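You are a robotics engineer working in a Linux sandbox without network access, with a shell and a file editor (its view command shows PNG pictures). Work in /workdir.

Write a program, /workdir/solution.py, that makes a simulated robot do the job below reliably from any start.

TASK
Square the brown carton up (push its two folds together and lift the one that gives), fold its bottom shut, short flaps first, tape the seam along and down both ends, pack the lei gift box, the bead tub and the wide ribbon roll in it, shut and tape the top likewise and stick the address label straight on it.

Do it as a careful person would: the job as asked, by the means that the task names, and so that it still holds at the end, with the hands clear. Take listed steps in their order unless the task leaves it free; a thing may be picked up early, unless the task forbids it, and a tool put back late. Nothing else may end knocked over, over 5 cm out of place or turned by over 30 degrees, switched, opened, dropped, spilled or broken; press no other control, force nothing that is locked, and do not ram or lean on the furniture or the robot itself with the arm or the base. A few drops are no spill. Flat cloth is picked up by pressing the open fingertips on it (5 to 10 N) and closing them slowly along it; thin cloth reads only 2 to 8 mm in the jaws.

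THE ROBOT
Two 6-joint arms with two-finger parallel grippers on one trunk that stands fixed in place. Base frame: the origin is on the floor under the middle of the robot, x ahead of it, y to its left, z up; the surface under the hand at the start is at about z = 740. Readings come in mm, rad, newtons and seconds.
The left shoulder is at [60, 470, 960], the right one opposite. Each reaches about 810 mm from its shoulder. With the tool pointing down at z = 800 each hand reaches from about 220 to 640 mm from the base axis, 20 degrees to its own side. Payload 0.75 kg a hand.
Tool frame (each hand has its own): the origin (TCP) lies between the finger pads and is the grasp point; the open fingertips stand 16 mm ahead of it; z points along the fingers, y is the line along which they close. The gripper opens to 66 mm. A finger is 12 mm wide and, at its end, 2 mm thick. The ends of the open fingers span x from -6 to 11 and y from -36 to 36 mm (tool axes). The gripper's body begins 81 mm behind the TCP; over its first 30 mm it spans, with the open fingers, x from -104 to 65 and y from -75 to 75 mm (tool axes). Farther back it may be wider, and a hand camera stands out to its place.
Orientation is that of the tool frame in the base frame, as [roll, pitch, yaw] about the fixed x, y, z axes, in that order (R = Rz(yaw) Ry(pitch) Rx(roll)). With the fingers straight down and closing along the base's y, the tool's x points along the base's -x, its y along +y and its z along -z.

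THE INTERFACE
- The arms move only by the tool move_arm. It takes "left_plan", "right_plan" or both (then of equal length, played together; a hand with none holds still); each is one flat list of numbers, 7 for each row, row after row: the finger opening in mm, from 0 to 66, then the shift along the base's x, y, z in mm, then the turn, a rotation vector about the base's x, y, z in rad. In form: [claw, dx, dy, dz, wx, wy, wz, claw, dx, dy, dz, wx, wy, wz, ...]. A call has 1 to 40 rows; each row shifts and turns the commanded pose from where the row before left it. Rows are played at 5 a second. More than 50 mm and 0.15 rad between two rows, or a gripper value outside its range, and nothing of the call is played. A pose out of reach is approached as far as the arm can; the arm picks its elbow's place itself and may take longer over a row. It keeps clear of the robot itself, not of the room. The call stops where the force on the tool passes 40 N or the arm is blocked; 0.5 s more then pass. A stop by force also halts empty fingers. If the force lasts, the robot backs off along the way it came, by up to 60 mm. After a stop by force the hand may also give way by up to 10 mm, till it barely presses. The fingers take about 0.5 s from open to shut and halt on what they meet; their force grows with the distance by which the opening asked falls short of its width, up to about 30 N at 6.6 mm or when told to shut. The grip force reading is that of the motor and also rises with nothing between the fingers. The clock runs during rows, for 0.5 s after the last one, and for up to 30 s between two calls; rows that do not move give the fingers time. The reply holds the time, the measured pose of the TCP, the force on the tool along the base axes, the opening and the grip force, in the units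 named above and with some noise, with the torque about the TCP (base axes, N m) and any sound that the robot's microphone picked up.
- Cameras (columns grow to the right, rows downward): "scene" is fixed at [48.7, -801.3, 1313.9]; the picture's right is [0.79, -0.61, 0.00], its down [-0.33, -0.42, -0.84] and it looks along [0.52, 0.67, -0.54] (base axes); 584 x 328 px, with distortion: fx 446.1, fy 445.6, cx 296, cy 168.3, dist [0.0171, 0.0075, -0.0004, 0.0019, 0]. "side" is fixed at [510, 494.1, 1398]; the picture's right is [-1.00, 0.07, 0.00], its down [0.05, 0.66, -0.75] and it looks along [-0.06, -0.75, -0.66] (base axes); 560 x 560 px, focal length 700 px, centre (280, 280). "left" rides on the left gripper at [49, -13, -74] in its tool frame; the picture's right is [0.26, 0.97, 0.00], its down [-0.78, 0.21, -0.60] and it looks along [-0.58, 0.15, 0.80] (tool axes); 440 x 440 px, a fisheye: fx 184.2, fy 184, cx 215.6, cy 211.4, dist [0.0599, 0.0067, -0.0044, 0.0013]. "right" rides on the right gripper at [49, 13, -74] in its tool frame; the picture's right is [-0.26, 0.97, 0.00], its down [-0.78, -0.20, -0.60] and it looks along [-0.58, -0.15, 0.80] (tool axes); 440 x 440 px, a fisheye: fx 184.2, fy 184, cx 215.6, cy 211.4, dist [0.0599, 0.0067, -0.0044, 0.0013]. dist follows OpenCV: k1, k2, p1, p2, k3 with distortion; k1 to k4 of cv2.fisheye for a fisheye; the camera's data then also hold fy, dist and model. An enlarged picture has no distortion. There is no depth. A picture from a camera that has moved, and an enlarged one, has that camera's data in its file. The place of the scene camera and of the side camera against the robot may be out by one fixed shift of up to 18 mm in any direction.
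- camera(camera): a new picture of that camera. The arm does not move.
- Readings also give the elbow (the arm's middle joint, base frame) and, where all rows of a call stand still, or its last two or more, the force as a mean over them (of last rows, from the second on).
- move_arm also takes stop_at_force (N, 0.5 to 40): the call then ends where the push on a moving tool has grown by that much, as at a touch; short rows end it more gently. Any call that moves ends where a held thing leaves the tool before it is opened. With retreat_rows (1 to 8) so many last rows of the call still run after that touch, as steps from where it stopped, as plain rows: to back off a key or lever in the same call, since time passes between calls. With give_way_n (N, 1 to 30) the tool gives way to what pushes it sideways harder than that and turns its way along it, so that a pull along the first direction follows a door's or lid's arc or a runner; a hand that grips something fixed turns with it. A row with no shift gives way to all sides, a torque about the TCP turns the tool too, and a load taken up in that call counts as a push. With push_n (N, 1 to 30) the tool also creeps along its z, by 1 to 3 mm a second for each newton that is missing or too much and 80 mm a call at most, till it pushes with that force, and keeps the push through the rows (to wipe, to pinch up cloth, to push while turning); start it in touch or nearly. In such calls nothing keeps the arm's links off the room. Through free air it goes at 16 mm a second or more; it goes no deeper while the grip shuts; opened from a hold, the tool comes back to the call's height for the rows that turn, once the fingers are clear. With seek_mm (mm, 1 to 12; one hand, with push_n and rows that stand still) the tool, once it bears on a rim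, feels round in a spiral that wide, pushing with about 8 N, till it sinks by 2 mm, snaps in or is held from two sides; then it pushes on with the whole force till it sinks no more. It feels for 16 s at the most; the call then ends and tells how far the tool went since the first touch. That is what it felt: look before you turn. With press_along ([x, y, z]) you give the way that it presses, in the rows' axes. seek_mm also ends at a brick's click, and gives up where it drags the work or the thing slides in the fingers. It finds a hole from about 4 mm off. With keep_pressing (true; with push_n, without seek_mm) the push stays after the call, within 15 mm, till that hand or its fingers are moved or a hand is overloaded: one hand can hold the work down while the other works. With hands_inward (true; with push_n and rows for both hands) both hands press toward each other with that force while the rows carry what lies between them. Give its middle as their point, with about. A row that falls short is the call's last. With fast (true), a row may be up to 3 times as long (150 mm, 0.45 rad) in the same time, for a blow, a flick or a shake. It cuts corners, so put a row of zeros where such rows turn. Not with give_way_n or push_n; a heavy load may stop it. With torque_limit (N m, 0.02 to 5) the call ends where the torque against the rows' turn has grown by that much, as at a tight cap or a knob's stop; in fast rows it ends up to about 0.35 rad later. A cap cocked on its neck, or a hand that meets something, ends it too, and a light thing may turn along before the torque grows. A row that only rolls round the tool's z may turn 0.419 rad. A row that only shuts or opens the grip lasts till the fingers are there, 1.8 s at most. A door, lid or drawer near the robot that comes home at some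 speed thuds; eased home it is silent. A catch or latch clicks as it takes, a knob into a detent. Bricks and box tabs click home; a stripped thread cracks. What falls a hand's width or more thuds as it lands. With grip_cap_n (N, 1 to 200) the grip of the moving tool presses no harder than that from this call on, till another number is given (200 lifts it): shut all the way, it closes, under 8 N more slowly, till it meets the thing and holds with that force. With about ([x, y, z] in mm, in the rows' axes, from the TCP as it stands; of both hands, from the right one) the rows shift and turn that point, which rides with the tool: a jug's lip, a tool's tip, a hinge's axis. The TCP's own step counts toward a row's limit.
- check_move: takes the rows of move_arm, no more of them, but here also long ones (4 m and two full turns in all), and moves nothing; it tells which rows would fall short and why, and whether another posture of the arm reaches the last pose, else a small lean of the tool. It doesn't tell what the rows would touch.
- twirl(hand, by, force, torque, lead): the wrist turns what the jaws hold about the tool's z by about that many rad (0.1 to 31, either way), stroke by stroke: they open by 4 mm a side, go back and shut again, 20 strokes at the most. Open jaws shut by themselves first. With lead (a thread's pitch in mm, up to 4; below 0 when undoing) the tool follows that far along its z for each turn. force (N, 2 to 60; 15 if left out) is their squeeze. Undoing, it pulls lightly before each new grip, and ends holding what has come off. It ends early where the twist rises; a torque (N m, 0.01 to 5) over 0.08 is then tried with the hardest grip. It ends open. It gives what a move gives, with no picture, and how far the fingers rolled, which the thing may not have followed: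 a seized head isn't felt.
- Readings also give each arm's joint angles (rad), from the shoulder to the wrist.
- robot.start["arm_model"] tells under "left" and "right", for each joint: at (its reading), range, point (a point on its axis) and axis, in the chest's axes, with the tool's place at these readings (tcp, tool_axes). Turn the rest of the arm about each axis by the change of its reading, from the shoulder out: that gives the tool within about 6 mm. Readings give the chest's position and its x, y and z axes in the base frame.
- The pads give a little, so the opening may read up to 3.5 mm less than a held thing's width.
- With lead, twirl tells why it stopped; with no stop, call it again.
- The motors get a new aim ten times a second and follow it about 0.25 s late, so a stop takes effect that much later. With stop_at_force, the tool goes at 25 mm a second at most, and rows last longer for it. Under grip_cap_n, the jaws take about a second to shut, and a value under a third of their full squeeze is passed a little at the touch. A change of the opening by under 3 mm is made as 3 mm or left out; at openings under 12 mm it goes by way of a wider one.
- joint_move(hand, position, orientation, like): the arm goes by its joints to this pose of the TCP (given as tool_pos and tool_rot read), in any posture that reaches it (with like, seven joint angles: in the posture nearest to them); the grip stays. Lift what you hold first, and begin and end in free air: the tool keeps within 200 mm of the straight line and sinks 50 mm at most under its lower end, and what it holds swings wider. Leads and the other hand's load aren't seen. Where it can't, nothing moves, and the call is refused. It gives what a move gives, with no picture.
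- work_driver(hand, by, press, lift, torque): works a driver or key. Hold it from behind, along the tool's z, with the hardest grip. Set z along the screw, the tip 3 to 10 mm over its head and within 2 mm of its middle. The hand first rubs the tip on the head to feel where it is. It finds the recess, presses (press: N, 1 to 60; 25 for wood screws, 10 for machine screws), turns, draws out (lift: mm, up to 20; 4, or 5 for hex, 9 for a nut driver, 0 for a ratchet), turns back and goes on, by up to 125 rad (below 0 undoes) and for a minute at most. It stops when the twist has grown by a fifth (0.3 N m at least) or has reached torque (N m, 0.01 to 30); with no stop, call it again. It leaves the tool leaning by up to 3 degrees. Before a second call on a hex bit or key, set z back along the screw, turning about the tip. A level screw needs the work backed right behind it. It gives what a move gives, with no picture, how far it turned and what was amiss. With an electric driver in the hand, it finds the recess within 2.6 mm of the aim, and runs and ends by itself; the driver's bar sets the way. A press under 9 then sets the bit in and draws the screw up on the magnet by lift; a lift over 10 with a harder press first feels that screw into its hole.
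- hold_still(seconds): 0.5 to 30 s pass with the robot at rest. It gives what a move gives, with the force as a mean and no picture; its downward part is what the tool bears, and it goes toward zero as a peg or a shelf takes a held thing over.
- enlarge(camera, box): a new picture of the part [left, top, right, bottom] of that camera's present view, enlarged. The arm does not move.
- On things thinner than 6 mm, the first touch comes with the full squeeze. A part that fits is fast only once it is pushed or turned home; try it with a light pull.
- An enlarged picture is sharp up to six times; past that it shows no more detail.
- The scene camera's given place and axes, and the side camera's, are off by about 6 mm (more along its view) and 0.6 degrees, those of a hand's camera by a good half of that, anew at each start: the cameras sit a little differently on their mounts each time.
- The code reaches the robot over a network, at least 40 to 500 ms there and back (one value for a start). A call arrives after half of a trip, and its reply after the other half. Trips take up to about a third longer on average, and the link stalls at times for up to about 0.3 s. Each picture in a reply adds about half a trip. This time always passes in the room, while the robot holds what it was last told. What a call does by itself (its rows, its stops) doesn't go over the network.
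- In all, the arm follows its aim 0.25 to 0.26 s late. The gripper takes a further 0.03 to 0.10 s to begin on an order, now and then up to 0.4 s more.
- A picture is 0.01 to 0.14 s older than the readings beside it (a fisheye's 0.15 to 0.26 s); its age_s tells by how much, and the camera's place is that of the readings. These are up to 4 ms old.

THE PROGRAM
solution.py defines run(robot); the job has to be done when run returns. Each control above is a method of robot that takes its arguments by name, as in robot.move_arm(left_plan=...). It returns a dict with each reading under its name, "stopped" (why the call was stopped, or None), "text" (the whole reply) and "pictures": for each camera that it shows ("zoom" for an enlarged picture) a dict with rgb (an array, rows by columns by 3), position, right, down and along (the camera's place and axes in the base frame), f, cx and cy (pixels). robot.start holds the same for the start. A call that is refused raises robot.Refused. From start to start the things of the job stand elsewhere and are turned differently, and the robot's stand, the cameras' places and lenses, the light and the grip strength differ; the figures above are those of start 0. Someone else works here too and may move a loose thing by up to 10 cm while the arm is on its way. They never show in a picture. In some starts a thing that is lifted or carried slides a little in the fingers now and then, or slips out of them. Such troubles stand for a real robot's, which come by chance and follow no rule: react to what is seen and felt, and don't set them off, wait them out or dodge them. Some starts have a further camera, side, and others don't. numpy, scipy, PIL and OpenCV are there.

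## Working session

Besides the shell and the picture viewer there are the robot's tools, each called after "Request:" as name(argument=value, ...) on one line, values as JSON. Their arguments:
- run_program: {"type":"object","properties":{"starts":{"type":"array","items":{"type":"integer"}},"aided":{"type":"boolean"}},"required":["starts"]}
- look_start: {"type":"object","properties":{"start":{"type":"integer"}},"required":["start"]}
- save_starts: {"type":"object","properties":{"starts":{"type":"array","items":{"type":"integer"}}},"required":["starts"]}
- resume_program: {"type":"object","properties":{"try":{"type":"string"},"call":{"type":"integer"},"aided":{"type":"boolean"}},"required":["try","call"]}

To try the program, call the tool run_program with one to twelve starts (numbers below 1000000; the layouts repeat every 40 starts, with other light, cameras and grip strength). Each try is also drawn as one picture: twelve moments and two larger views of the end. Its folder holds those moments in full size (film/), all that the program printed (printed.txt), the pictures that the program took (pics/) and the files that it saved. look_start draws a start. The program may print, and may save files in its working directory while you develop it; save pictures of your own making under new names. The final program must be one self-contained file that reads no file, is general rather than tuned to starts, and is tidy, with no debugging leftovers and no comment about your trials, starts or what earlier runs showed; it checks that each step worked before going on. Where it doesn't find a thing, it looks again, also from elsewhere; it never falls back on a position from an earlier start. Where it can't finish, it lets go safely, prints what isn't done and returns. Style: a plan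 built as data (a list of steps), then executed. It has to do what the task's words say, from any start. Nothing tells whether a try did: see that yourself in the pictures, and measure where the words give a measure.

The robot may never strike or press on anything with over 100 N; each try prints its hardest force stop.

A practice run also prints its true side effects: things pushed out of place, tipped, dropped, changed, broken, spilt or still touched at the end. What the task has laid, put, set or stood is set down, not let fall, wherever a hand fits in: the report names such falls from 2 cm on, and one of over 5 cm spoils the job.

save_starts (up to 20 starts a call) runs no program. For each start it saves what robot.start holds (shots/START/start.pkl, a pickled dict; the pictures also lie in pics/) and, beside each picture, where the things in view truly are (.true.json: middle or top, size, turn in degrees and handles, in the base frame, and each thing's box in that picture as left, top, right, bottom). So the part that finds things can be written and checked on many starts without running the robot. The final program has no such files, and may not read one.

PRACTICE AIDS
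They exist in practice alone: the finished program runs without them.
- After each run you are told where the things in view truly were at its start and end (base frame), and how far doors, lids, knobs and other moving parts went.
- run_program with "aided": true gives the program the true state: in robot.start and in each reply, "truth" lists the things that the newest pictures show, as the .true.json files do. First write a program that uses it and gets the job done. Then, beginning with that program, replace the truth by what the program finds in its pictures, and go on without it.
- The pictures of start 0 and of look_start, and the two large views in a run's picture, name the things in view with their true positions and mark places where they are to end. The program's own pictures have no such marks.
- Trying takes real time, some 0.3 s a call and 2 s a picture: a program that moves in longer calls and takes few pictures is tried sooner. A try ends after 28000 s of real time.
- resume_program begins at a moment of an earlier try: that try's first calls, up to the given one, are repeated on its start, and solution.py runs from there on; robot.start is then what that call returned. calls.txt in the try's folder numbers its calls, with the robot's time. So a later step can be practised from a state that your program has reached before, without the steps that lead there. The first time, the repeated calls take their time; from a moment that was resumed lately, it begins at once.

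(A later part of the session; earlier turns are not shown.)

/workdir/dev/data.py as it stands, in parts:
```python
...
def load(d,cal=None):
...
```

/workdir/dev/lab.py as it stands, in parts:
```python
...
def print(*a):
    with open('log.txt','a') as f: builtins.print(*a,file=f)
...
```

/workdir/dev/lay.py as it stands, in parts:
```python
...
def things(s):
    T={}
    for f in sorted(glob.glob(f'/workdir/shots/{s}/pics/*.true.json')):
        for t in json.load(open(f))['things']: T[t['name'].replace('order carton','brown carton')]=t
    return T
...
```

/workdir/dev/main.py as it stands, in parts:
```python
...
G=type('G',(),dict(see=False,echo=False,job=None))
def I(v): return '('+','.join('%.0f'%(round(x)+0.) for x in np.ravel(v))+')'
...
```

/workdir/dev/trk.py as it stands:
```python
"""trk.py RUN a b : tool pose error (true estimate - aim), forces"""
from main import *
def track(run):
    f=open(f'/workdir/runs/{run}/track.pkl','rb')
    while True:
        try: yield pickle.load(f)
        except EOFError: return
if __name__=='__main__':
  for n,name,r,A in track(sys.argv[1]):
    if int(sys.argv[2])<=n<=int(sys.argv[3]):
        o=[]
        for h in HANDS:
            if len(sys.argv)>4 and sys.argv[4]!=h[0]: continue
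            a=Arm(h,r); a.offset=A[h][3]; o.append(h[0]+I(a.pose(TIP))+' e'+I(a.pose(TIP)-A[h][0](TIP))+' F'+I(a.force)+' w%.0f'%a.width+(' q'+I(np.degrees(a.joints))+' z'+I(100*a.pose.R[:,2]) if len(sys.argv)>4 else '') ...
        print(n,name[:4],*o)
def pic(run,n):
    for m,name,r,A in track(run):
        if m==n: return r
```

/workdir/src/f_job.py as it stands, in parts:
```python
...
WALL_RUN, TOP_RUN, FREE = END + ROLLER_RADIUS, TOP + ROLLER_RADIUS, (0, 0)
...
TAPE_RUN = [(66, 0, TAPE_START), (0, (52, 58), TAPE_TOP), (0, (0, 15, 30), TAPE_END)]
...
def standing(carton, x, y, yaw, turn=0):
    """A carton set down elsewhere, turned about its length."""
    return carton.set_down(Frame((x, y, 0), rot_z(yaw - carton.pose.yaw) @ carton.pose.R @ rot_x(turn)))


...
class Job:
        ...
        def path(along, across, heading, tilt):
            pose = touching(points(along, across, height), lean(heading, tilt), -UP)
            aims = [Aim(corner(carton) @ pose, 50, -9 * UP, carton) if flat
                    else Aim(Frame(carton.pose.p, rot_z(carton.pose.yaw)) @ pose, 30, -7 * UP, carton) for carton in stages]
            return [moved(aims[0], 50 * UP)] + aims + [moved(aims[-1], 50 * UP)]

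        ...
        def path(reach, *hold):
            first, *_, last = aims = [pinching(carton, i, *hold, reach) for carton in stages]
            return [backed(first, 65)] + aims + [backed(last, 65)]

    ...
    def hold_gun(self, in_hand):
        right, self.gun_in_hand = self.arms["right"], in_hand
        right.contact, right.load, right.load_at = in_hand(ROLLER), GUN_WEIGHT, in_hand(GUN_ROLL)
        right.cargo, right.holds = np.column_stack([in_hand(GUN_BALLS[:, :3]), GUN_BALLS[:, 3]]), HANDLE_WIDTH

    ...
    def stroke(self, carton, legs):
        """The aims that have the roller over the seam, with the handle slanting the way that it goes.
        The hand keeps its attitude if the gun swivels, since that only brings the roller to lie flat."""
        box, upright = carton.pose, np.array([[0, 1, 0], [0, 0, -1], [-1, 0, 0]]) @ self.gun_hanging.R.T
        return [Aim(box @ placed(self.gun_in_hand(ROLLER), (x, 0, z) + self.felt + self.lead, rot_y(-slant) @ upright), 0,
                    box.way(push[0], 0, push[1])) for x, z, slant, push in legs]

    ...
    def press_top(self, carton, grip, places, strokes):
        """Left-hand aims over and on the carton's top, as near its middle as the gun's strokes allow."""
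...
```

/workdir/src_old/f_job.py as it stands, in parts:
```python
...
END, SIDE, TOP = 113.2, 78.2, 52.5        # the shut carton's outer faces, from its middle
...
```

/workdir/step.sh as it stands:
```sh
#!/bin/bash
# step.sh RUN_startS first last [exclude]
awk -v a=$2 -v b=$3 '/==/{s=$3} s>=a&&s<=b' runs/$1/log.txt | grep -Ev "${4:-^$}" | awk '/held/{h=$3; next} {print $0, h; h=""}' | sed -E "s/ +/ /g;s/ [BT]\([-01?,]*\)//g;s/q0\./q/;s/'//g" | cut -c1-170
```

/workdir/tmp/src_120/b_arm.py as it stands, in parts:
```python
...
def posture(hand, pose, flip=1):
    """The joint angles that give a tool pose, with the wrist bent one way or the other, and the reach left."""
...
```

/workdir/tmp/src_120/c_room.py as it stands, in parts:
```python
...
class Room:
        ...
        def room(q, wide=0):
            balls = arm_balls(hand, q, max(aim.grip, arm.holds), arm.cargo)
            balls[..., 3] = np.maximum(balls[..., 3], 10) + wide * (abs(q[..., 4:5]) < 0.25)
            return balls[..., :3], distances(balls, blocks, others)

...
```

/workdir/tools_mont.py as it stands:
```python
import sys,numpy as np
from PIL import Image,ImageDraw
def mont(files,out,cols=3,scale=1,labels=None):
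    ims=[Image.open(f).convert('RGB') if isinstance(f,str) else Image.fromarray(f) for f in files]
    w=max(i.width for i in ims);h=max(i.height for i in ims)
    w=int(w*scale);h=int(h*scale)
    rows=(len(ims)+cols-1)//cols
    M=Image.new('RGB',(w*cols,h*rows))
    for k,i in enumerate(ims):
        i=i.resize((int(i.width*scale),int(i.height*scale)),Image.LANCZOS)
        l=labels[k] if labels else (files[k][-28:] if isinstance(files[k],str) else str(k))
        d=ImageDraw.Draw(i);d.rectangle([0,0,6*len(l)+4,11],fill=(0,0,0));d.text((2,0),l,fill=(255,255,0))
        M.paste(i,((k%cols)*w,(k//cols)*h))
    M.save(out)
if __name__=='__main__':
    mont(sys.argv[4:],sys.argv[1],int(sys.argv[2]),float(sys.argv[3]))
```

```bash
cd /workdir
./step.sh 120_start7 5 5 | cut -c1-100 | head -24; for s in 0 1 2 3 4 5 6 7 9 11 12 13; do echo -n "$s: "; awk '/ gun \(/{g=1} /held/&&g{printf "%s %s %s | ",$3,$4,$5; g=0} /held/{h=$3} /roll \(-125,4\)/{printf "END %s ",h}' runs/120_start$s/log.txt; python3 - <<E
import sys; sys.path.insert(0,'/workdir/dev')
import pickle
f=open('/workdir/runs/120_start$s/track.pkl','rb'); m=0
try:
    while 1:
        n,name,r,A=(lambda x:x)(__import__('main') and pickle.load(f))
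        if 20<r['right_width']<23: m=max(m,r['right_finger_force'])
except EOFError: print('grip',m)
E
done
```

```text
246 == 5 fold the bottoms far long flap t535 09:32 
246 spot bring (360,-170,-50,1) s1.3 32s 
252 appr (361,-174,-59) a86 (1,92,0,93) q97 err(-3,0,0,0) a(87) 
260 plac (357,-169,-49) a85 (-2,92,1,96) q97 err(0,-1,0,0) a(87) 
260 spot bring (360,-170,-50,1) s1.5 33s 
264 appr (355,-168,-50) a85 (-2,92,1,96) q98 err(-2,2,0,-1) a(87) 
272 plac (354,-170,-49) a85 (-2,92,0,95) q97 err(-2,0,0,0) a(87) B(-2,100,-1,99) 
272 spot bring (360,-170,-50,1) s1.5 26s 
278 appr (354,-170,-49) a85 (-2,92,0,95) q98 err(-2,1,0,0) a(87) B(-2,100,-1,99) 
286 plac (355,-170,-49) a86 (-2,92,0,94) q97 err(-2,-1,0,1) a(87) B(-1,98,-1,98) 
286 spot bring (370,-160,-50,1) s1.6 21s 
290 appr (354,-169,-50) a86 (-2,92,0,94) q98 err(-3,0,0,0) a(87) B(-1,98,-1,98) 
299 plac (370,-162,-49) a85 (0,93,-1,94) q97 err(-2,-1,0,0) a(87) B(-1,98,-1,98) 
299 spot bring (360,-170,-50,1) s1.4 29s 
305 appr (367,-161,-49) a85 (0,93,-1,94) q97 err(-4,-1,0,0) a(87) B(-1,98,-1,98) 
313 plac (357,-170,-49) a87 (0,93,-2,94) q97 err(-3,-3,0,1) a(87) B(0,98,-1,98) 
313 TROUBLE the carton does not slide [fold_far_flap:550, ready:288, bring:283] 
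321 plac (357,-170,-49) a86 (1,93,-1,94) q97 err(-3,-2,0,1) a(87) B(0,98,-1,98) 
321 spot bring (370,-170,-50,1) s1.5 25s 
325 appr (356,-170,-50) a86 (1,93,-1,94) q98 err(-4,-1,0,0) a(87) B(0,98,-1,98) 
334 plac (372,-173,-49) a85 (-1,93,1,94) q96 err(0,-1,0,0) a(87) B(0,95,-1,95) 
334 spot bring (372,-173,-49,0) s2.1 2s 
334 tight bending_plan left (58,80,45,0) 1 (37,16,9,1) 
340 appr (370,-170,-48) a85 (-1,93,1,94) q97 err(-2,2,0,1) a(87) B(0,95,-1,95) 
0: stopped in row | (121,35,147) q0.93 err(3,-5,2)(3,-6,4) | END (122,51,149) (120,32,147) q0.95 err(3,-3,-3)(3,-3,-1) | END (110,46,157) grip 30.6
1: stopped in row | (131,33,141) q0.97 err(0,1,-3)(0,1,-1) | END (133,42,136) (130,35,143) q0.97 err(0,0,-3)(0,1,-2) | END (132,41,140) grip 33.5
2: (129,34,144) q0.97 err(0,0,0)(1,-1,2) | END (119,54,150) (127,33,141) q0.97 err(0,0,1)(1,0,3) | grip 27.8
3: (132,31,140) q0.96 err(0,1,0)(1,0,3) | END (129,51,136) grip 33.5
4: stopped in row | stopped in row | (132,32,140) q0.96 err(-7,-6,1)(-7,-8,2) | grip 29.7
5: (145,34,134) q0.94 err(0,10,-2)(0,10,-1) | stopped in row | stopped in row | grip 33.4
6: (133,33,140) q0.97 err(-6,0,-1)(-6,0,-1) | END (131,53,140) (135,33,140) q0.97 err(-6,0,-1)(-6,0,0) | END (135,61,131) grip 24.6
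7: stopped in row | (129,32,141) q0.94 err(-8,-4,0)(-8,-5,1) | END (119,53,140) (127,35,143) q0.96 err(-8,-6,1)(-7,-5,4) | END (126,50,149) grip 30.6
9: stopped in row | (127,31,148) q0.97 err(-1,2,-4)(-1,1,-2) | END (124,42,146) (125,32,145) q0.98 err(-3,1,-1)(-1,0,0) | END (125,37,147) grip 33.5
11: (133,32,140) q0.96 err(-5,1,-2)(-5,1,-1) | END (132,39,139) grip 33.5
12: stopped in row | (125,35,147) q0.96 err(-2,-4,-3)(-1,-4,0) | grip 21.4
13: (137,32,136) q0.96 err(8,3,-1)(8,2,0) | (132,31,137) q0.96 err(8,4,-1)(6,4,-1) | (128,32,142) q0.97 err(8,3,0)(8,2,1) | END (123,63,139) grip 20.8
```

```bash
cd /workdir && cat > tmp/t6.py <<'E'
import sys,glob; sys.path.insert(0,'/workdir/dev')
from main import *
import f_job
def ck(run,step):
    for f in glob.glob(f'/workdir/runs/{run}/ck_*.pkl'):
        k,j,_=pickle.load(open(f,'rb'))
        if k==step: return j
if __name__=='__main__':
  G.spot=True
  for step in (7,16):
    j=ck('120_start6',step); G.job=j
    for a in j.arms.arm.values(): a.offset=np.zeros(6)
    for n in list(j.room.things):
        if n not in('robot','table'): del j.room.things[n]
    for spot in [(400,-150,-47),(390,-190,-53),(360,-180,-47),(340,-200,-47),(370,-220,-53),(400,-250,-60),(420,-280,-65),(350,-240,-53),(380,-270,-60)]:
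        c=standing(j.carton,*spot); j.gun_hanging,j.felt,j.lead=GUN_HELD,np.zeros(3),np.zeros(3); j.hold_gun(GUN_HELD); o=[]
        for leg in [(WALL_RUN+14,TOP-40,-58),(-WALL_RUN-8,TOP_RUN+3,64),(-WALL_RUN-8,TOP-12,70),(-WALL_RUN-8,TOP-12,80),(-WALL_RUN-6,TOP-48,66),(-WALL_RUN-6,TOP-48,78)]:
            a,=j.stroke(c,[(*leg,FREE)]); q,sp=posture('right',a.pose); o.append(I([sp,np.degrees(q[1])]))
        for part in TAPE_RUN:
            try: j.room.strain=0; j.press_top(c,*part)
            except Trouble: pass
            o.append(I(j.room.chosen[:2])+I(j.room.margins[[0,2,3]]))
        print(spot,*o)
E
python3 tmp/t6.py
```

```text
(400, -150, -47) (39,51) (36,44) (35,50) (25,58) (48,48) (31,59) (-35,0)(26,12,18) (-35,58)(22,18,12) (-25,0)(21,18,12)
(390, -190, -53) (78,42) (38,43) (37,49) (26,58) (50,47) (32,59) (-65,0)(24,21,22) (-75,52)(20,17,9) (-75,30)(21,18,12)
(360, -180, -47) (72,43) (60,37) (59,43) (49,52) (73,42) (55,53) (-45,0)(22,18,18) (-35,58)(24,18,12) (-25,0)(15,16,12)
(340, -200, -47) (87,40) (76,33) (75,40) (64,48) (89,39) (70,50) (-55,0)(18,19,18) (-45,52)(27,19,13) (-35,15)(22,18,9)
(370, -220, -53) (87,40) (66,36) (65,42) (54,51) (78,41) (60,52) (-85,0)(26,11,18) (-85,58)(19,17,10) (-75,30)(8,13,12)
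(400, -250, -60) (90,39) (56,38) (55,44) (44,53) (69,43) (50,54) (-85,0)(-5,-5,18) (-75,52)(-7,3,99) (-75,0)(-7,3,99)
(420, -280, -65) (88,40) (56,38) (55,45) (43,53) (68,43) (49,54) (-85,0)(-40,-4,99) (-85,52)(-34,-4,99) (-85,0)(-31,-4,99)
(350, -240, -53) (98,38) (83,32) (82,38) (71,47) (96,37) (77,48) (-85,0)(13,13,18) (-85,58)(14,15,10) (-85,30)(12,15,4)
(380, -270, -60) (98,38) (76,33) (75,40) (64,48) (89,39) (70,50) (-85,0)(-18,3,99) (-85,52)(-8,2,99) (-85,15)(-7,3,99)
(400, -150, -47) (44,57) (51,47) (43,55) (26,66) (54,54) (28,67) (-25,0)(34,13,22) (-35,58)(39,13,12) (-25,0)(38,13,12)
(390, -190, -53) (83,49) (54,46) (45,55) (26,65) (56,54) (29,67) (-45,0)(26,11,22) (-65,52)(27,10,9) (-25,30)(19,8,13)
(360, -180, -47) (77,50) (76,41) (67,50) (49,59) (79,49) (52,61) (-25,0)(24,11,18) (-35,58)(41,14,12) (-25,0)(32,12,12)
(340, -200, -47) (91,48) (92,38) (83,46) (64,56) (95,46) (67,58) (-35,0)(21,10,16) (-35,58)(36,12,12) (-25,0)(23,9,12)
(370, -220, -53) (92,47) (82,40) (73,48) (54,58) (84,48) (57,60) (-65,0)(28,12,18) (-75,52)(25,10,9) (-75,30)(25,10,12)
(400, -250, -60) (95,47) (72,42) (63,50) (44,60) (75,50) (47,62) (-85,0)(10,7,22) (-85,58)(0,1,0) (-85,15)(19,-7,99)
(420, -280, -65) (93,47) (72,42) (63,51) (44,61) (74,50) (46,63) (-85,0)(-20,-11,99) (-85,52)(-19,-11,99) (-85,0)(-16,-11,99)
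(350, -240, -53) (103,45) (99,37) (90,45) (71,55) (102,45) (74,57) (-75,0)(24,11,16) (-85,58)(31,11,10) (-75,30)(18,8,12)
(380, -270, -60) (103,45) (92,38) (83,46) (64,56) (95,46) (67,58) (-85,0)(1,4,22) (-85,58)(-5,-2,0) (-85,30)(11,-7,99)
```

```bash
cd /workdir && python3 dev/trk.py 120_start5 390 397 r | cut -c1-60; python3 dev/trk.py 120_start5 414 429 r| cut -c1-60; echo; python3 dev/trk.py 120_start4 307 311 r| cut -c1-60; echo; ./step.sh 120_start11 12 12 | cut -c1-150 | head -14;  python3 dev/trk.py 120_start11 521 534; grep -h " gun (" runs/120_start5/log.txt
```

```text
390 move r(482,-706,799) e(3,1,10) F(0,0,1) w60 q(-28,35,87,
391 move r(480,-705,791) e(1,2,2) F(-4,2,1) w60 q(-28,36,86,
392 move r(480,-707,790) e(1,0,1) F(-3,2,2) w60 q(-29,37,85,
393 move r(479,-708,749) e(0,-1,0) F(1,-1,1) w60 q(-29,41,86
394 move r(477,-708,747) e(-2,-1,-2) F(-1,1,1) w27 q(-29,42,
395 move r(480,-707,795) e(1,-1,-144) F(-2,0,-1) w22 q(-29,3
396 move r(480,-708,795) e(1,-1,-144) F(-1,0,-3) w22 q(-29,3
414 move r(484,-714,792) e(3,-1,3) F(0,0,1) w60 q(-29,37,83,
415 move r(480,-713,789) e(-1,0,0) F(-1,1,0) w60 q(-29,38,84
416 move r(478,-713,749) e(-3,0,0) F(0,0,2) w60 q(-29,42,85,
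417 move r(477,-713,746) e(-4,0,-3) F(-1,0,1) w26 q(-29,42,8
418 move r(478,-712,796) e(-2,1,-143) F(1,0,-5) w22 q(-29,37
419 move r(479,-712,796) e(-2,0,-143) F(2,-1,-2) w22 q(-29,3
421 hold r(478,-712,795) e(0,0,0) F(2,0,-2) w22 q(-29,37,83,
422 move r(485,-715,893) e(6,-2,13) F(1,0,-2) w12 q(-29,29,7
423 move r(484,-715,893) e(6,-2,13) F(-2,1,0) w0 q(-29,29,77
424 move r(485,-715,894) e(0,0,0) F(-1,1,0) w0 q(-29,29,77,-
425 move r(485,-715,894) e(0,0,0) F(-1,0,0) w0 q(-29,29,76,-
426 move r(483,-716,950) e(2,-3,11) F(1,-1,-2) w0 q(-29,26,7
427 move r(486,-719,800) e(6,-6,21) F(-3,1,14) w0 q(-29,37,8
428 move r(497,-725,801) e(16,-12,52) F(0,1,3) w0 q(-29,37,8
429 move r(497,-725,801) e(16,-12,52) F(-2,1,2) w0 q(-29,37,

307 move r(377,-699,790) e(0,0,1) F(2,0,1) w61 q(-38,24,110,
308 move r(376,-699,748) e(-2,0,-1) F(1,0,1) w61 q(-38,29,11
309 move r(375,-699,748) e(-2,0,-1) F(0,1,2) w22 q(-38,29,11
310 move r(377,-701,838) e(0,-1,-101) F(0,-1,-2) w0 q(-38,18
311 move r(377,-700,839) e(0,0,-100) F(0,1,1) w0 q(-38,18,10

513 == 12 pack the bead tub t1111 09:46 
517 plac (379,-213,-41) a90 (-9,3,-55,0) q92 err(1,-2,0,1) a(88) B(?,?,90,90) T(-8,0,-51,0) 
517 plac (365,-208,-90) a90 (-25,-18,-36,23) q81 err(13,-55,0,-48) a(88) B(?,?,90,90) T(-8,0,-51,0) 
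517 plac (378,-214,-41) a90 (-9,3,-55,1) q92 err(1,-3,0,1) a(88) B(?,?,90,90) T(-8,0,-51,0) 
517 plac (402,-212,27) a90 (-21,22,-76,-29) q81 err(-61,9,0,69) a(88) B(?,?,90,90) T(-8,0,-51,0) 
517 spot bring (378,-214,-41,0) s1.7 0s 
517 tight transfer_plan right (165,-16,0,0) 1 (23,51,5,-2) 
517 tight transfer_plan right (165,-16,0,0) 1 (23,51,5,-2) 
518 near to right [pack, transfer] {carton: (12, 11)} 
521 bead tub (392,12) (0) q75 err(-2,0,0,0,0) 
531 TROUBLE a move ended early: {left: row 19 (row 19: the arm would meet the other arm; short by 4.0 mm and 0.017 rad)} [pack:662, seek:270, look_at:
534 noway left (329,121,1015) (-52,-2,107,0,45,-3) {arm: (3, 50)} 
534 noway left (336,89,927) (-54,10,110,0,31,0) {arm: (-27, 52)} 
534 TROUBLE the left arm finds no free way [pack:662, seek:270, look_at:111, travel:288, way:90, way:277] 
522 move l(366,330,985) e(-2,-1,1) F(2,-1,0) w66 r(395,11,798) e(0,0,-1) F(0,1,2) w66
523 move l(366,330,985) e(-2,-1,1) F(2,-2,0) w66 r(395,11,767) e(0,-1,-1) F(0,0,1) w66
524 move l(366,330,985) e(-2,0,1) F(2,-1,0) w66 r(394,9,764) e(0,-2,-5) F(-3,-4,1) w45
525 move l(366,330,985) e(-2,0,1) F(1,-1,0) w66 r(394,11,830) e(-1,0,1) F(0,0,-2) w24
526 move l(366,330,987) e(-2,0,3) F(1,-1,-1) w66 r(394,12,830) e(-1,0,1) F(1,2,0) w8
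528 hold l(366,330,987) e(-2,0,3) F(1,0,-2) w66 r(394,12,830) e(-1,0,0) F(1,1,0) w0
529 move l(366,330,987) e(-2,0,3) F(1,-1,0) w66 r(382,19,923) e(2,3,10) F(0,2,0) w0
530 move l(366,330,1078) e(0,-1,5) F(-2,0,-2) w66 r(382,19,924) e(2,3,12) F(1,2,0) w0
531 move l(350,94,923) e(10,9,11) F(0,6,5) w66 r(388,15,926) e(8,-1,13) F(3,5,-1) w0
533 hold l(350,94,923) e(0,0,0) F(1,5,4) w66 r(387,15,926) e(8,-1,13) F(3,5,1) w0
534 move l(334,115,1002) e(1,-1,2) F(0,0,-2) w66 r(381,19,927) e(1,2,-47) F(3,5,0) w0
96   gun (503,-471) (7) q0.93 err(-2,9,0,1,0)
100   gun (504,-470) (7) q0.94 err(-1,10,0,1,0)
108   gun (505,-677) (0) q0.92 err(3,8,0,0,0)
287   gun (502,-677) (1) q0.96 err(0,8,0,1,0)
386   gun (520,-692) (-4) q0.93 err(0,9,0,1,0)
389   gun (521,-693) (-4) q0.95 err(1,8,0,1,0)
412   gun (523,-699) (-5) q0.95 err(1,8,0,0,0)
```

```bash
cd /workdir && cat dev/pics.py; ls runs/120_start13/pics | tail -12 | tr '\n' ' '; python3 tools_mont.py tmp/m.png 4 0.8 $(ls runs/120_start13/pics/*left.png | tail -1) $(ls runs/120_start13/pics/*right.png | tail -2) $(ls runs/120_start3/pics/*right.png | tail -2 | head -1)
```

```text
"""pics.py RUN COLS SCALE call... : upper parts of hand pictures -> tmp/m.png"""
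import sys,glob,os
from PIL import Image,ImageDraw
def files(run):
    d=f'/workdir/runs/{run}/'
    cs=[int(c[0]) for c in (l.split() for l in open(d+'calls.txt')) if len(c)>3 and c[3] in('camera','enlarge')]
    ps=sorted(glob.glob(d+'pics/*.png'),key=lambda p:int(os.path.basename(p).split('_')[0]))
    return dict(zip(cs[::-1],ps[::-1]))
if __name__=='__main__':
    M=files(sys.argv[1]); c=int(sys.argv[2]); s=float(sys.argv[3]); ns=list(map(int,sys.argv[4:])); w,h=int(440*s),int(260*s)
    W=Image.new('RGB',(w*c,h*-(-len(ns)//c)))
    for i,n in enumerate(ns):
        W.paste(Image.open(M[n]).crop((0,0,440,260)).resize((w,h),Image.LANCZOS),(i%c*w,i//c*h)); ImageDraw.Draw(W).text((i%c*w,i//c*h),str(n),fill='yellow')
    W.save('/workdir/tmp/m.png')
736_right.json 736_right.png 739_right.json 739_right.png 742_right.json 742_right.png 745_right.json 745_right.png 748_right.json 748_right.png 749_zoom.json 749_zoom.png 
```

View /workdir/tmp/m.png

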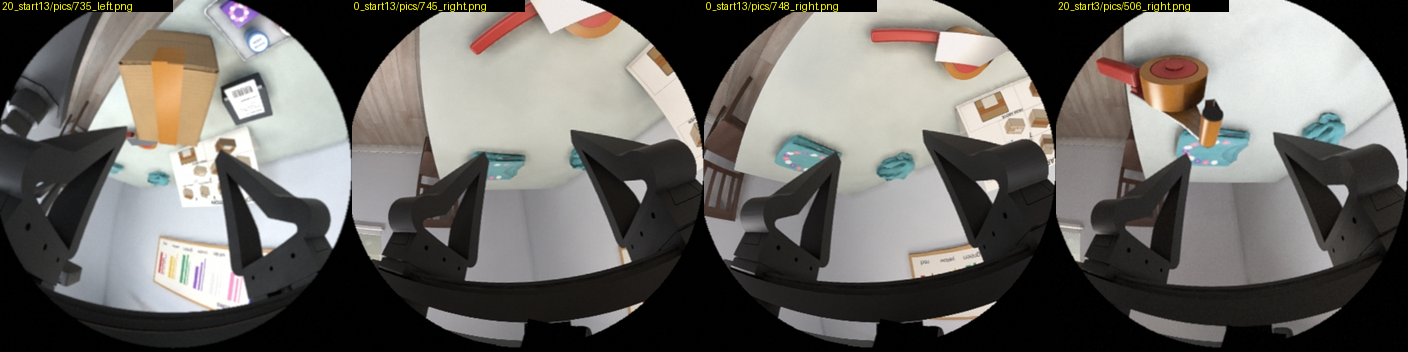

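```bash
cd /workdir && wc -l src/* && cat src/g_plan.py && cat src/b_arm.py
```

```text
      0 src/__pycache__
    112 src/a_geom.py
    265 src/b_arm.py
    305 src/c_room.py
     92 src/d_sight.py
    357 src/e_eyes.py
    913 src/f_job.py
     55 src/g_plan.py
   2099 totalwc: src/__pycache__: Is a directory
```

```bash
cd /workdir && cat build.py && cat dev/main.py && cat tmp/full.py && cat sum.sh step.sh logs.sh dry.sh
```

```text
"""src/*.py -> one file"""
import re,sys,glob
HEAD='''"""Erects, tapes, packs, closes and labels a carton with two arms.

The hand cameras calibrate the arms and find the things. PLAN, at the end, lists the steps;
each of them looks first, checks its result, and is begun anew if it has not worked.
Lengths are in mm, forces in N, and angles in degrees unless they are a joint's.
"""
import re
from contextlib import contextmanager, suppress
from dataclasses import dataclass, field, replace
from functools import cache, partial

import cv2
import numpy as np
from scipy.spatial.distance import cdist
from scipy.spatial.transform import Rotation
'''
parts=[]
for f in sorted(glob.glob('/workdir/src/?_*.py')):
    L=[l for l in open(f).read().split('\n') if not re.match(r'(from|import) ',l) and 'note(' not in l]
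    parts.append('\n'.join(L).strip('\n'))
s=re.sub(r'\n{4,}','\n\n\n',HEAD+'\n'+'\n\n\n'.join(parts)+'\n')
compile(s,'s','exec'); open(sys.argv[1] if len(sys.argv)>1 else '/workdir/solution.py','w').write(s); print(s.count('\n'),'lines')
"""runs the real plan with logging and checkpoints"""
import os
os.environ.setdefault('OPENBLAS_NUM_THREADS','1')
import sys,pickle,builtins,warnings,time,copy,traceback; sys.path.insert(0,'/workdir/src'); warnings.simplefilter('ignore')
from g_plan import *
import g_plan,b_arm
from PIL import Image
np.set_printoptions(precision=1,suppress=True,linewidth=200); cv2.setNumThreads(1)
G=type('G',(),dict(see=False,echo=False,job=None))
def I(v): return '('+','.join('%.0f'%(round(x)+0.) for x in np.ravel(v))+')'
def log(*a):
    with open('log.txt','a') as f: print(G.rb.n,*a,file=f)
    if G.echo: print(*a)
class Spy:
    def __init__(s,robot,n=0): s.rb=robot; s.start=robot.start; s.n=n; s.Refused=robot.Refused; s.T={}; s.r=robot.start; s.fresh=True
    def __getattr__(s,name):
        if name.startswith('__'): raise AttributeError(name)
        def f(**k):
            s.n+=1; r=getattr(s.rb,name)(**k)
            if 'truth' in r and r.get('pictures'):
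                if s.fresh: s.T={}
                s.T.update({t['name']:t for t in r['truth']}); s.fresh=False
            if 'left_tool_pos' in r and not r.get('pictures'):
                s.r=r; s.fresh=True
                with open('track.pkl','ab') as fh: pickle.dump((s.n,name,{k:v for k,v in r.items() if k not in('truth','text')},{h:(a.aim.pose,a.aim.push,a.aim.grip,a.offset,a.command,a.contact) for h,a in G.job.arms.arm.items()}),fh)
            for key in r:
                if 'sound' in key: log('SOUND',r[key])
            if r.get('stopped'): log('STOP',r['stopped'][:110])
            return r
        return f
NAMES={'gift box':'lei gift box','bead tub':'bead tub','ribbon roll':'wide ribbon roll','label':'address label','gun':'red tape gun'}
def flaps(T): return ' '.join(e[0].upper()+I([T.get(f'brown carton {w} {e} flap',{}).get('now',999) for w in ws]).replace('999','?') for e,ws in(('bottom',('front','right','back','left')),('top',('back','right','front','left'))))
def cerr(c,T):
    f=T.get('brown carton'); w=[T.get(f'brown carton {n} wall') for n in('left','right')]
    return ('err'+I([*min((c.wall(i).p-f['centre'] for i in(0,2)),key=length),wrap(c.pose.yaw-f['yaw'],180)]) if f else '')+' a'+I([x['now'] for x in w if x][:1])+' '+flaps(T)
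def proj(c,P):
    Q=np.asarray(P,float)-c['position']; return vec(c['cx'],c['cy'])+c['f']*vec(Q@c['right'],Q@c['down'])/(Q@c['along'])
def zoom(cam,P,half):
    c=G.cams[cam]; u,v=proj(c,P); h=c['f']*half/length(P-c['position']); W,H={'scene':(584,328),'side':(560,560)}[cam]; w=h*W/H; u=np.clip(u,w,W-w); v=np.clip(v,h,H-h)
    r=G.rb.enlarge(camera=cam,box=[max(0,int(u-w)),max(0,int(v-h)),min(W,int(u+w)),min(H,int(v+h))]); Image.fromarray(r['pictures']['zoom']['rgb']).save(f'p{G.rb.n:04d}.png')
def hook(kind,*a):
    T=G.rb.T; j=G.job
    if kind=='fit':
        views,model,q=a; out=[]
        for v,m in list(zip(views,silhouettes(views,*model)))[-3:]:
            im=v.rgb.copy(); im[cv2.dilate(m,np.ones((3,3)))>m]=(0,255,0); out.append(im)
        Image.fromarray(np.hstack(out)).save(f'f{G.rb.n:04d}.jpg',quality=88)
        pickle.dump(dict(views=[{k:x for k,x in v.__dict__.items() if k!='rgb'} for v in views],T=T,carton=j.carton,poses=j.eyes.poses),open(f'f{G.rb.n:04d}.pkl','wb'))
    elif kind=='locate':
        t=T.get(NAMES.get(a[0])); log(' ',a[0],I(a[1].p[:2]),I(a[1].yaw),'q%.2f'%a[2],t and 'err'+I([*(a[1].p-t['centre']),wrap(a[1].yaw-t['yaw'],90)*(len(SHAPES[a[0]].yaws)>1),t['tilt']]))
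    elif kind=='carton':
        c,q=a; e=cerr(c,T)
        log(' ',sys._getframe(3).f_code.co_name[:4],I([*c.pose.p[:2],c.pose.yaw]),'a%.0f'%c.angle,I(c.upper),'q%.2f'%q,e)
    elif kind=='gun':
        t=T.get('red tape gun'); P=j.arms['right'].pose@a[0]; log('   held',I(a[0](ROLLER)),'q%.2f'%a[1],t and 'err'+I(P.p-t['centre'])+I(P(-94.5,-17,0)-t['handles'][0]))
    elif kind=='see':
        if G.see:
            zoom('side' if 'side' in G.cams else 'scene',j.carton.pose.p+30*UP,230 if 'side' in G.cams else 190); log('   see',cerr(j.carton,G.rb.T))
    elif kind=='trouble':
        log('TROUBLE',a[0],[f'{f.name}:{f.lineno}' for f in traceback.extract_tb(a[0].__traceback__)[1:]],getattr(j.room,'margins','') if 'room' in str(a[0]) else ''); G.troubles+=1
        if G.cams and j.carton: zoom('side' if 'side' in G.cams else 'scene',j.carton.pose.p+30*UP,260)
        if G.troubles>G.patience: raise KeyboardInterrupt
    else: log('  ',kind,*[I(x) if isinstance(x,np.ndarray) else round(x,1) if isinstance(x,float) else x for x in a])
b_arm.HOOK[0]=hook
_init=View.__init__
def init(s,*a): _init(s,*a); s.n=G.rb.n if G.job else 0
View.__init__=init
_choose,_spot=Room.choose,Room.best_spot
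def choose(s,hand,*a,**k):
    o=_choose(s,hand,*a,**k)
    if not G.spot and s.margins.min()<2: log('   tight',sys._getframe(1).f_code.co_name,hand,I(s.chosen),o[0].flip,I(s.margins))
    return o
def spot(s,plan,*a):
    G.spot=True; t=time.process_time(); why={}
    def p(*x):
        try: plan(*x)
        except Trouble as e:
            f=[f for f in traceback.extract_tb(e.__traceback__) if 'f_job' in f.filename][-1]; why.setdefault(f'{f.name}:{f.lineno}'+(str(e)[4:6]+str(s.margins.argmin()) if 'arm' in str(e) else ''),[]).append((-round(s.strain),I(x))); raise
    try:
        try: o=_spot(s,p,*a)
        except Trouble: log({k:(len(v),max(v)) for k,v in why.items()}); raise
        s.strain=0; plan(*o); log('   spot',sys._getframe(1).f_code.co_name,I(o),'s%.1f %.0fs'%(s.strain,time.process_time()-t)); return o
    finally: G.spot=False
_way=Room.way
def way(s,hand,aim,others):
    for w,a in(('from',s.arms[hand].aim),('to',aim)):
        b=s.balls(hand,replace(a,grip=aim.grip)); b[:,3]=np.minimum(b[:,3],10); D={n:distances(b,k)+b[:,3] for n,k in dict(s.things,carton=s.carton.blocks() if s.carton else []).items() if k and n not in('table','robot','unseen')}
        D={n:(round(d.min()),int(d.argmin())) for n,d in D.items() if d.min()<17}
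        if D: log('   near',w,hand,[f.name for f in traceback.extract_stack() if 'f_job' in f.filename][-2:],D)
    try: return _way(s,hand,aim,others)
    except Trouble:
        for a in(s.arms[hand].aim,aim):
            b=s.balls(hand,replace(a,grip=aim.grip)); D={n:distances(b,k) for n,k in dict(s.things,carton=s.carton.blocks() if s.carton else []).items() if k}; D['arm']=distances(b,PLATFORM[1:],others)
            log('   noway',hand,I(a.pose.p),I(np.degrees(posture(hand,a.pose,a.flip)[0])),{n:(round(d.min()),int(d.argmin())) for n,d in D.items() if d.min()<15})
        raise
Room.way=way
Room.choose,Room.best_spot,G.spot=choose,spot,False
def save(k):
    j=G.job; rb=j.arms.robot; j.arms.robot=None; pickle.dump((k,j,G.cams),open(f'ck_{rb.n}.pkl','wb')); j.arms.robot=rb
def go(robot,frm=None,until=99,see=False,patience=6,job=None,first=0):
    G.see,G.patience,G.troubles=see,patience,0
    if frm:
        k,job,G.cams=pickle.load(open(f'/workdir/runs/{frm[0]}/ck_{frm[1]}.pkl','rb')); G.rb=job.arms.robot=Spy(robot,frm[1]); first=first or k
    else:
        G.rb=Spy(robot); job=job or Job(G.rb); job.arms.robot=G.rb
        G.cams={c:{k:v for k,v in p.items() if k!='rgb'} for c,p in robot.start.get('pictures',{}).items() if c in('side','scene')}
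    G.job=job
    try:
        for k in range(first,min(until,len(PLAN))):
            log('==',k,PLAN[k][0],'t%.0f'%G.rb.r['time'],time.strftime('%H:%M'))
            if not attempt(job,*PLAN[k]): log('GAVE UP'); return
            save(k+1)
        log('END t%.0f'%G.rb.r['time'],time.strftime('%H:%M'))
    except KeyboardInterrupt: log('ABORT')
    except Exception: log('CRASH',[f"{f.name}:{f.lineno}" for f in traceback.extract_tb(sys.exc_info()[2])],repr(sys.exc_info()[1]))
def ctx(robot,frm):
    G.see,G.patience,G.troubles=True,0,0
    G.k,job,G.cams=pickle.load(open(f'/workdir/runs/{frm[0]}/ck_{frm[1]}.pkl','rb')); G.rb=job.arms.robot=Spy(robot,frm[1]); G.job=job
    return job
def guarded(f):
    def g(robot):
        try: f(robot)
        except Exception: log('CRASH',[f"{f.name}:{f.lineno}" for f in traceback.extract_tb(sys.exc_info()[2])],repr(sys.exc_info()[1]))
    return g
import sys; sys.path.insert(0,'/workdir/dev')
import main
def run(robot): main.go(robot, see=True, until=99, patience=4)
#!/bin/bash
# sum.sh RUN : troubles, stops, sounds and results per start
for d in runs/$1_*; do echo "## $d"; awk '/==/{s=$3} /TROUBLE|STOP|SOUND|CRASH|GAVE|END| tape \(| label \(.*\) [0-9]/{print "["s"]",$0}' $d/log.txt | sed -E "s/ +/ /g;s/'//g" | cut -c1-190; done; date
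#!/bin/bash
# step.sh RUN_startS first last [exclude]
awk -v a=$2 -v b=$3 '/==/{s=$3} s>=a&&s<=b' runs/$1/log.txt | grep -Ev "${4:-^$}" | awk '/held/{h=$3; next} {print $0, h; h=""}' | sed -E "s/ +/ /g;s/ [BT]\([-01?,]*\)//g;s/q0\./q/;s/'//g" | cut -c1-170
#!/bin/bash
# logs.sh RUN [grep -v pattern]
for d in runs/$1*; do echo "## $d"; grep -Ev "${2:-^$}" $d/log.txt | sed -E 's/ +/ /g;s/ [BT]\([0?,]*\)//g' | cut -c1-230; done; date
#!/bin/bash
python3 dev/dry.py "$@" | sed 's/pin -*0.0 -2.0 5 5.0 3.0; //;s/bend [^;]*; //g;s/roll [^;]*; //g;s/spot bring ([^)]*,0) [^;]*; //g' | if [ -z "$TIGHT" ]; then sed 's/tight [^;]*; //g'; else cat; fi | cut -c1-2500
```

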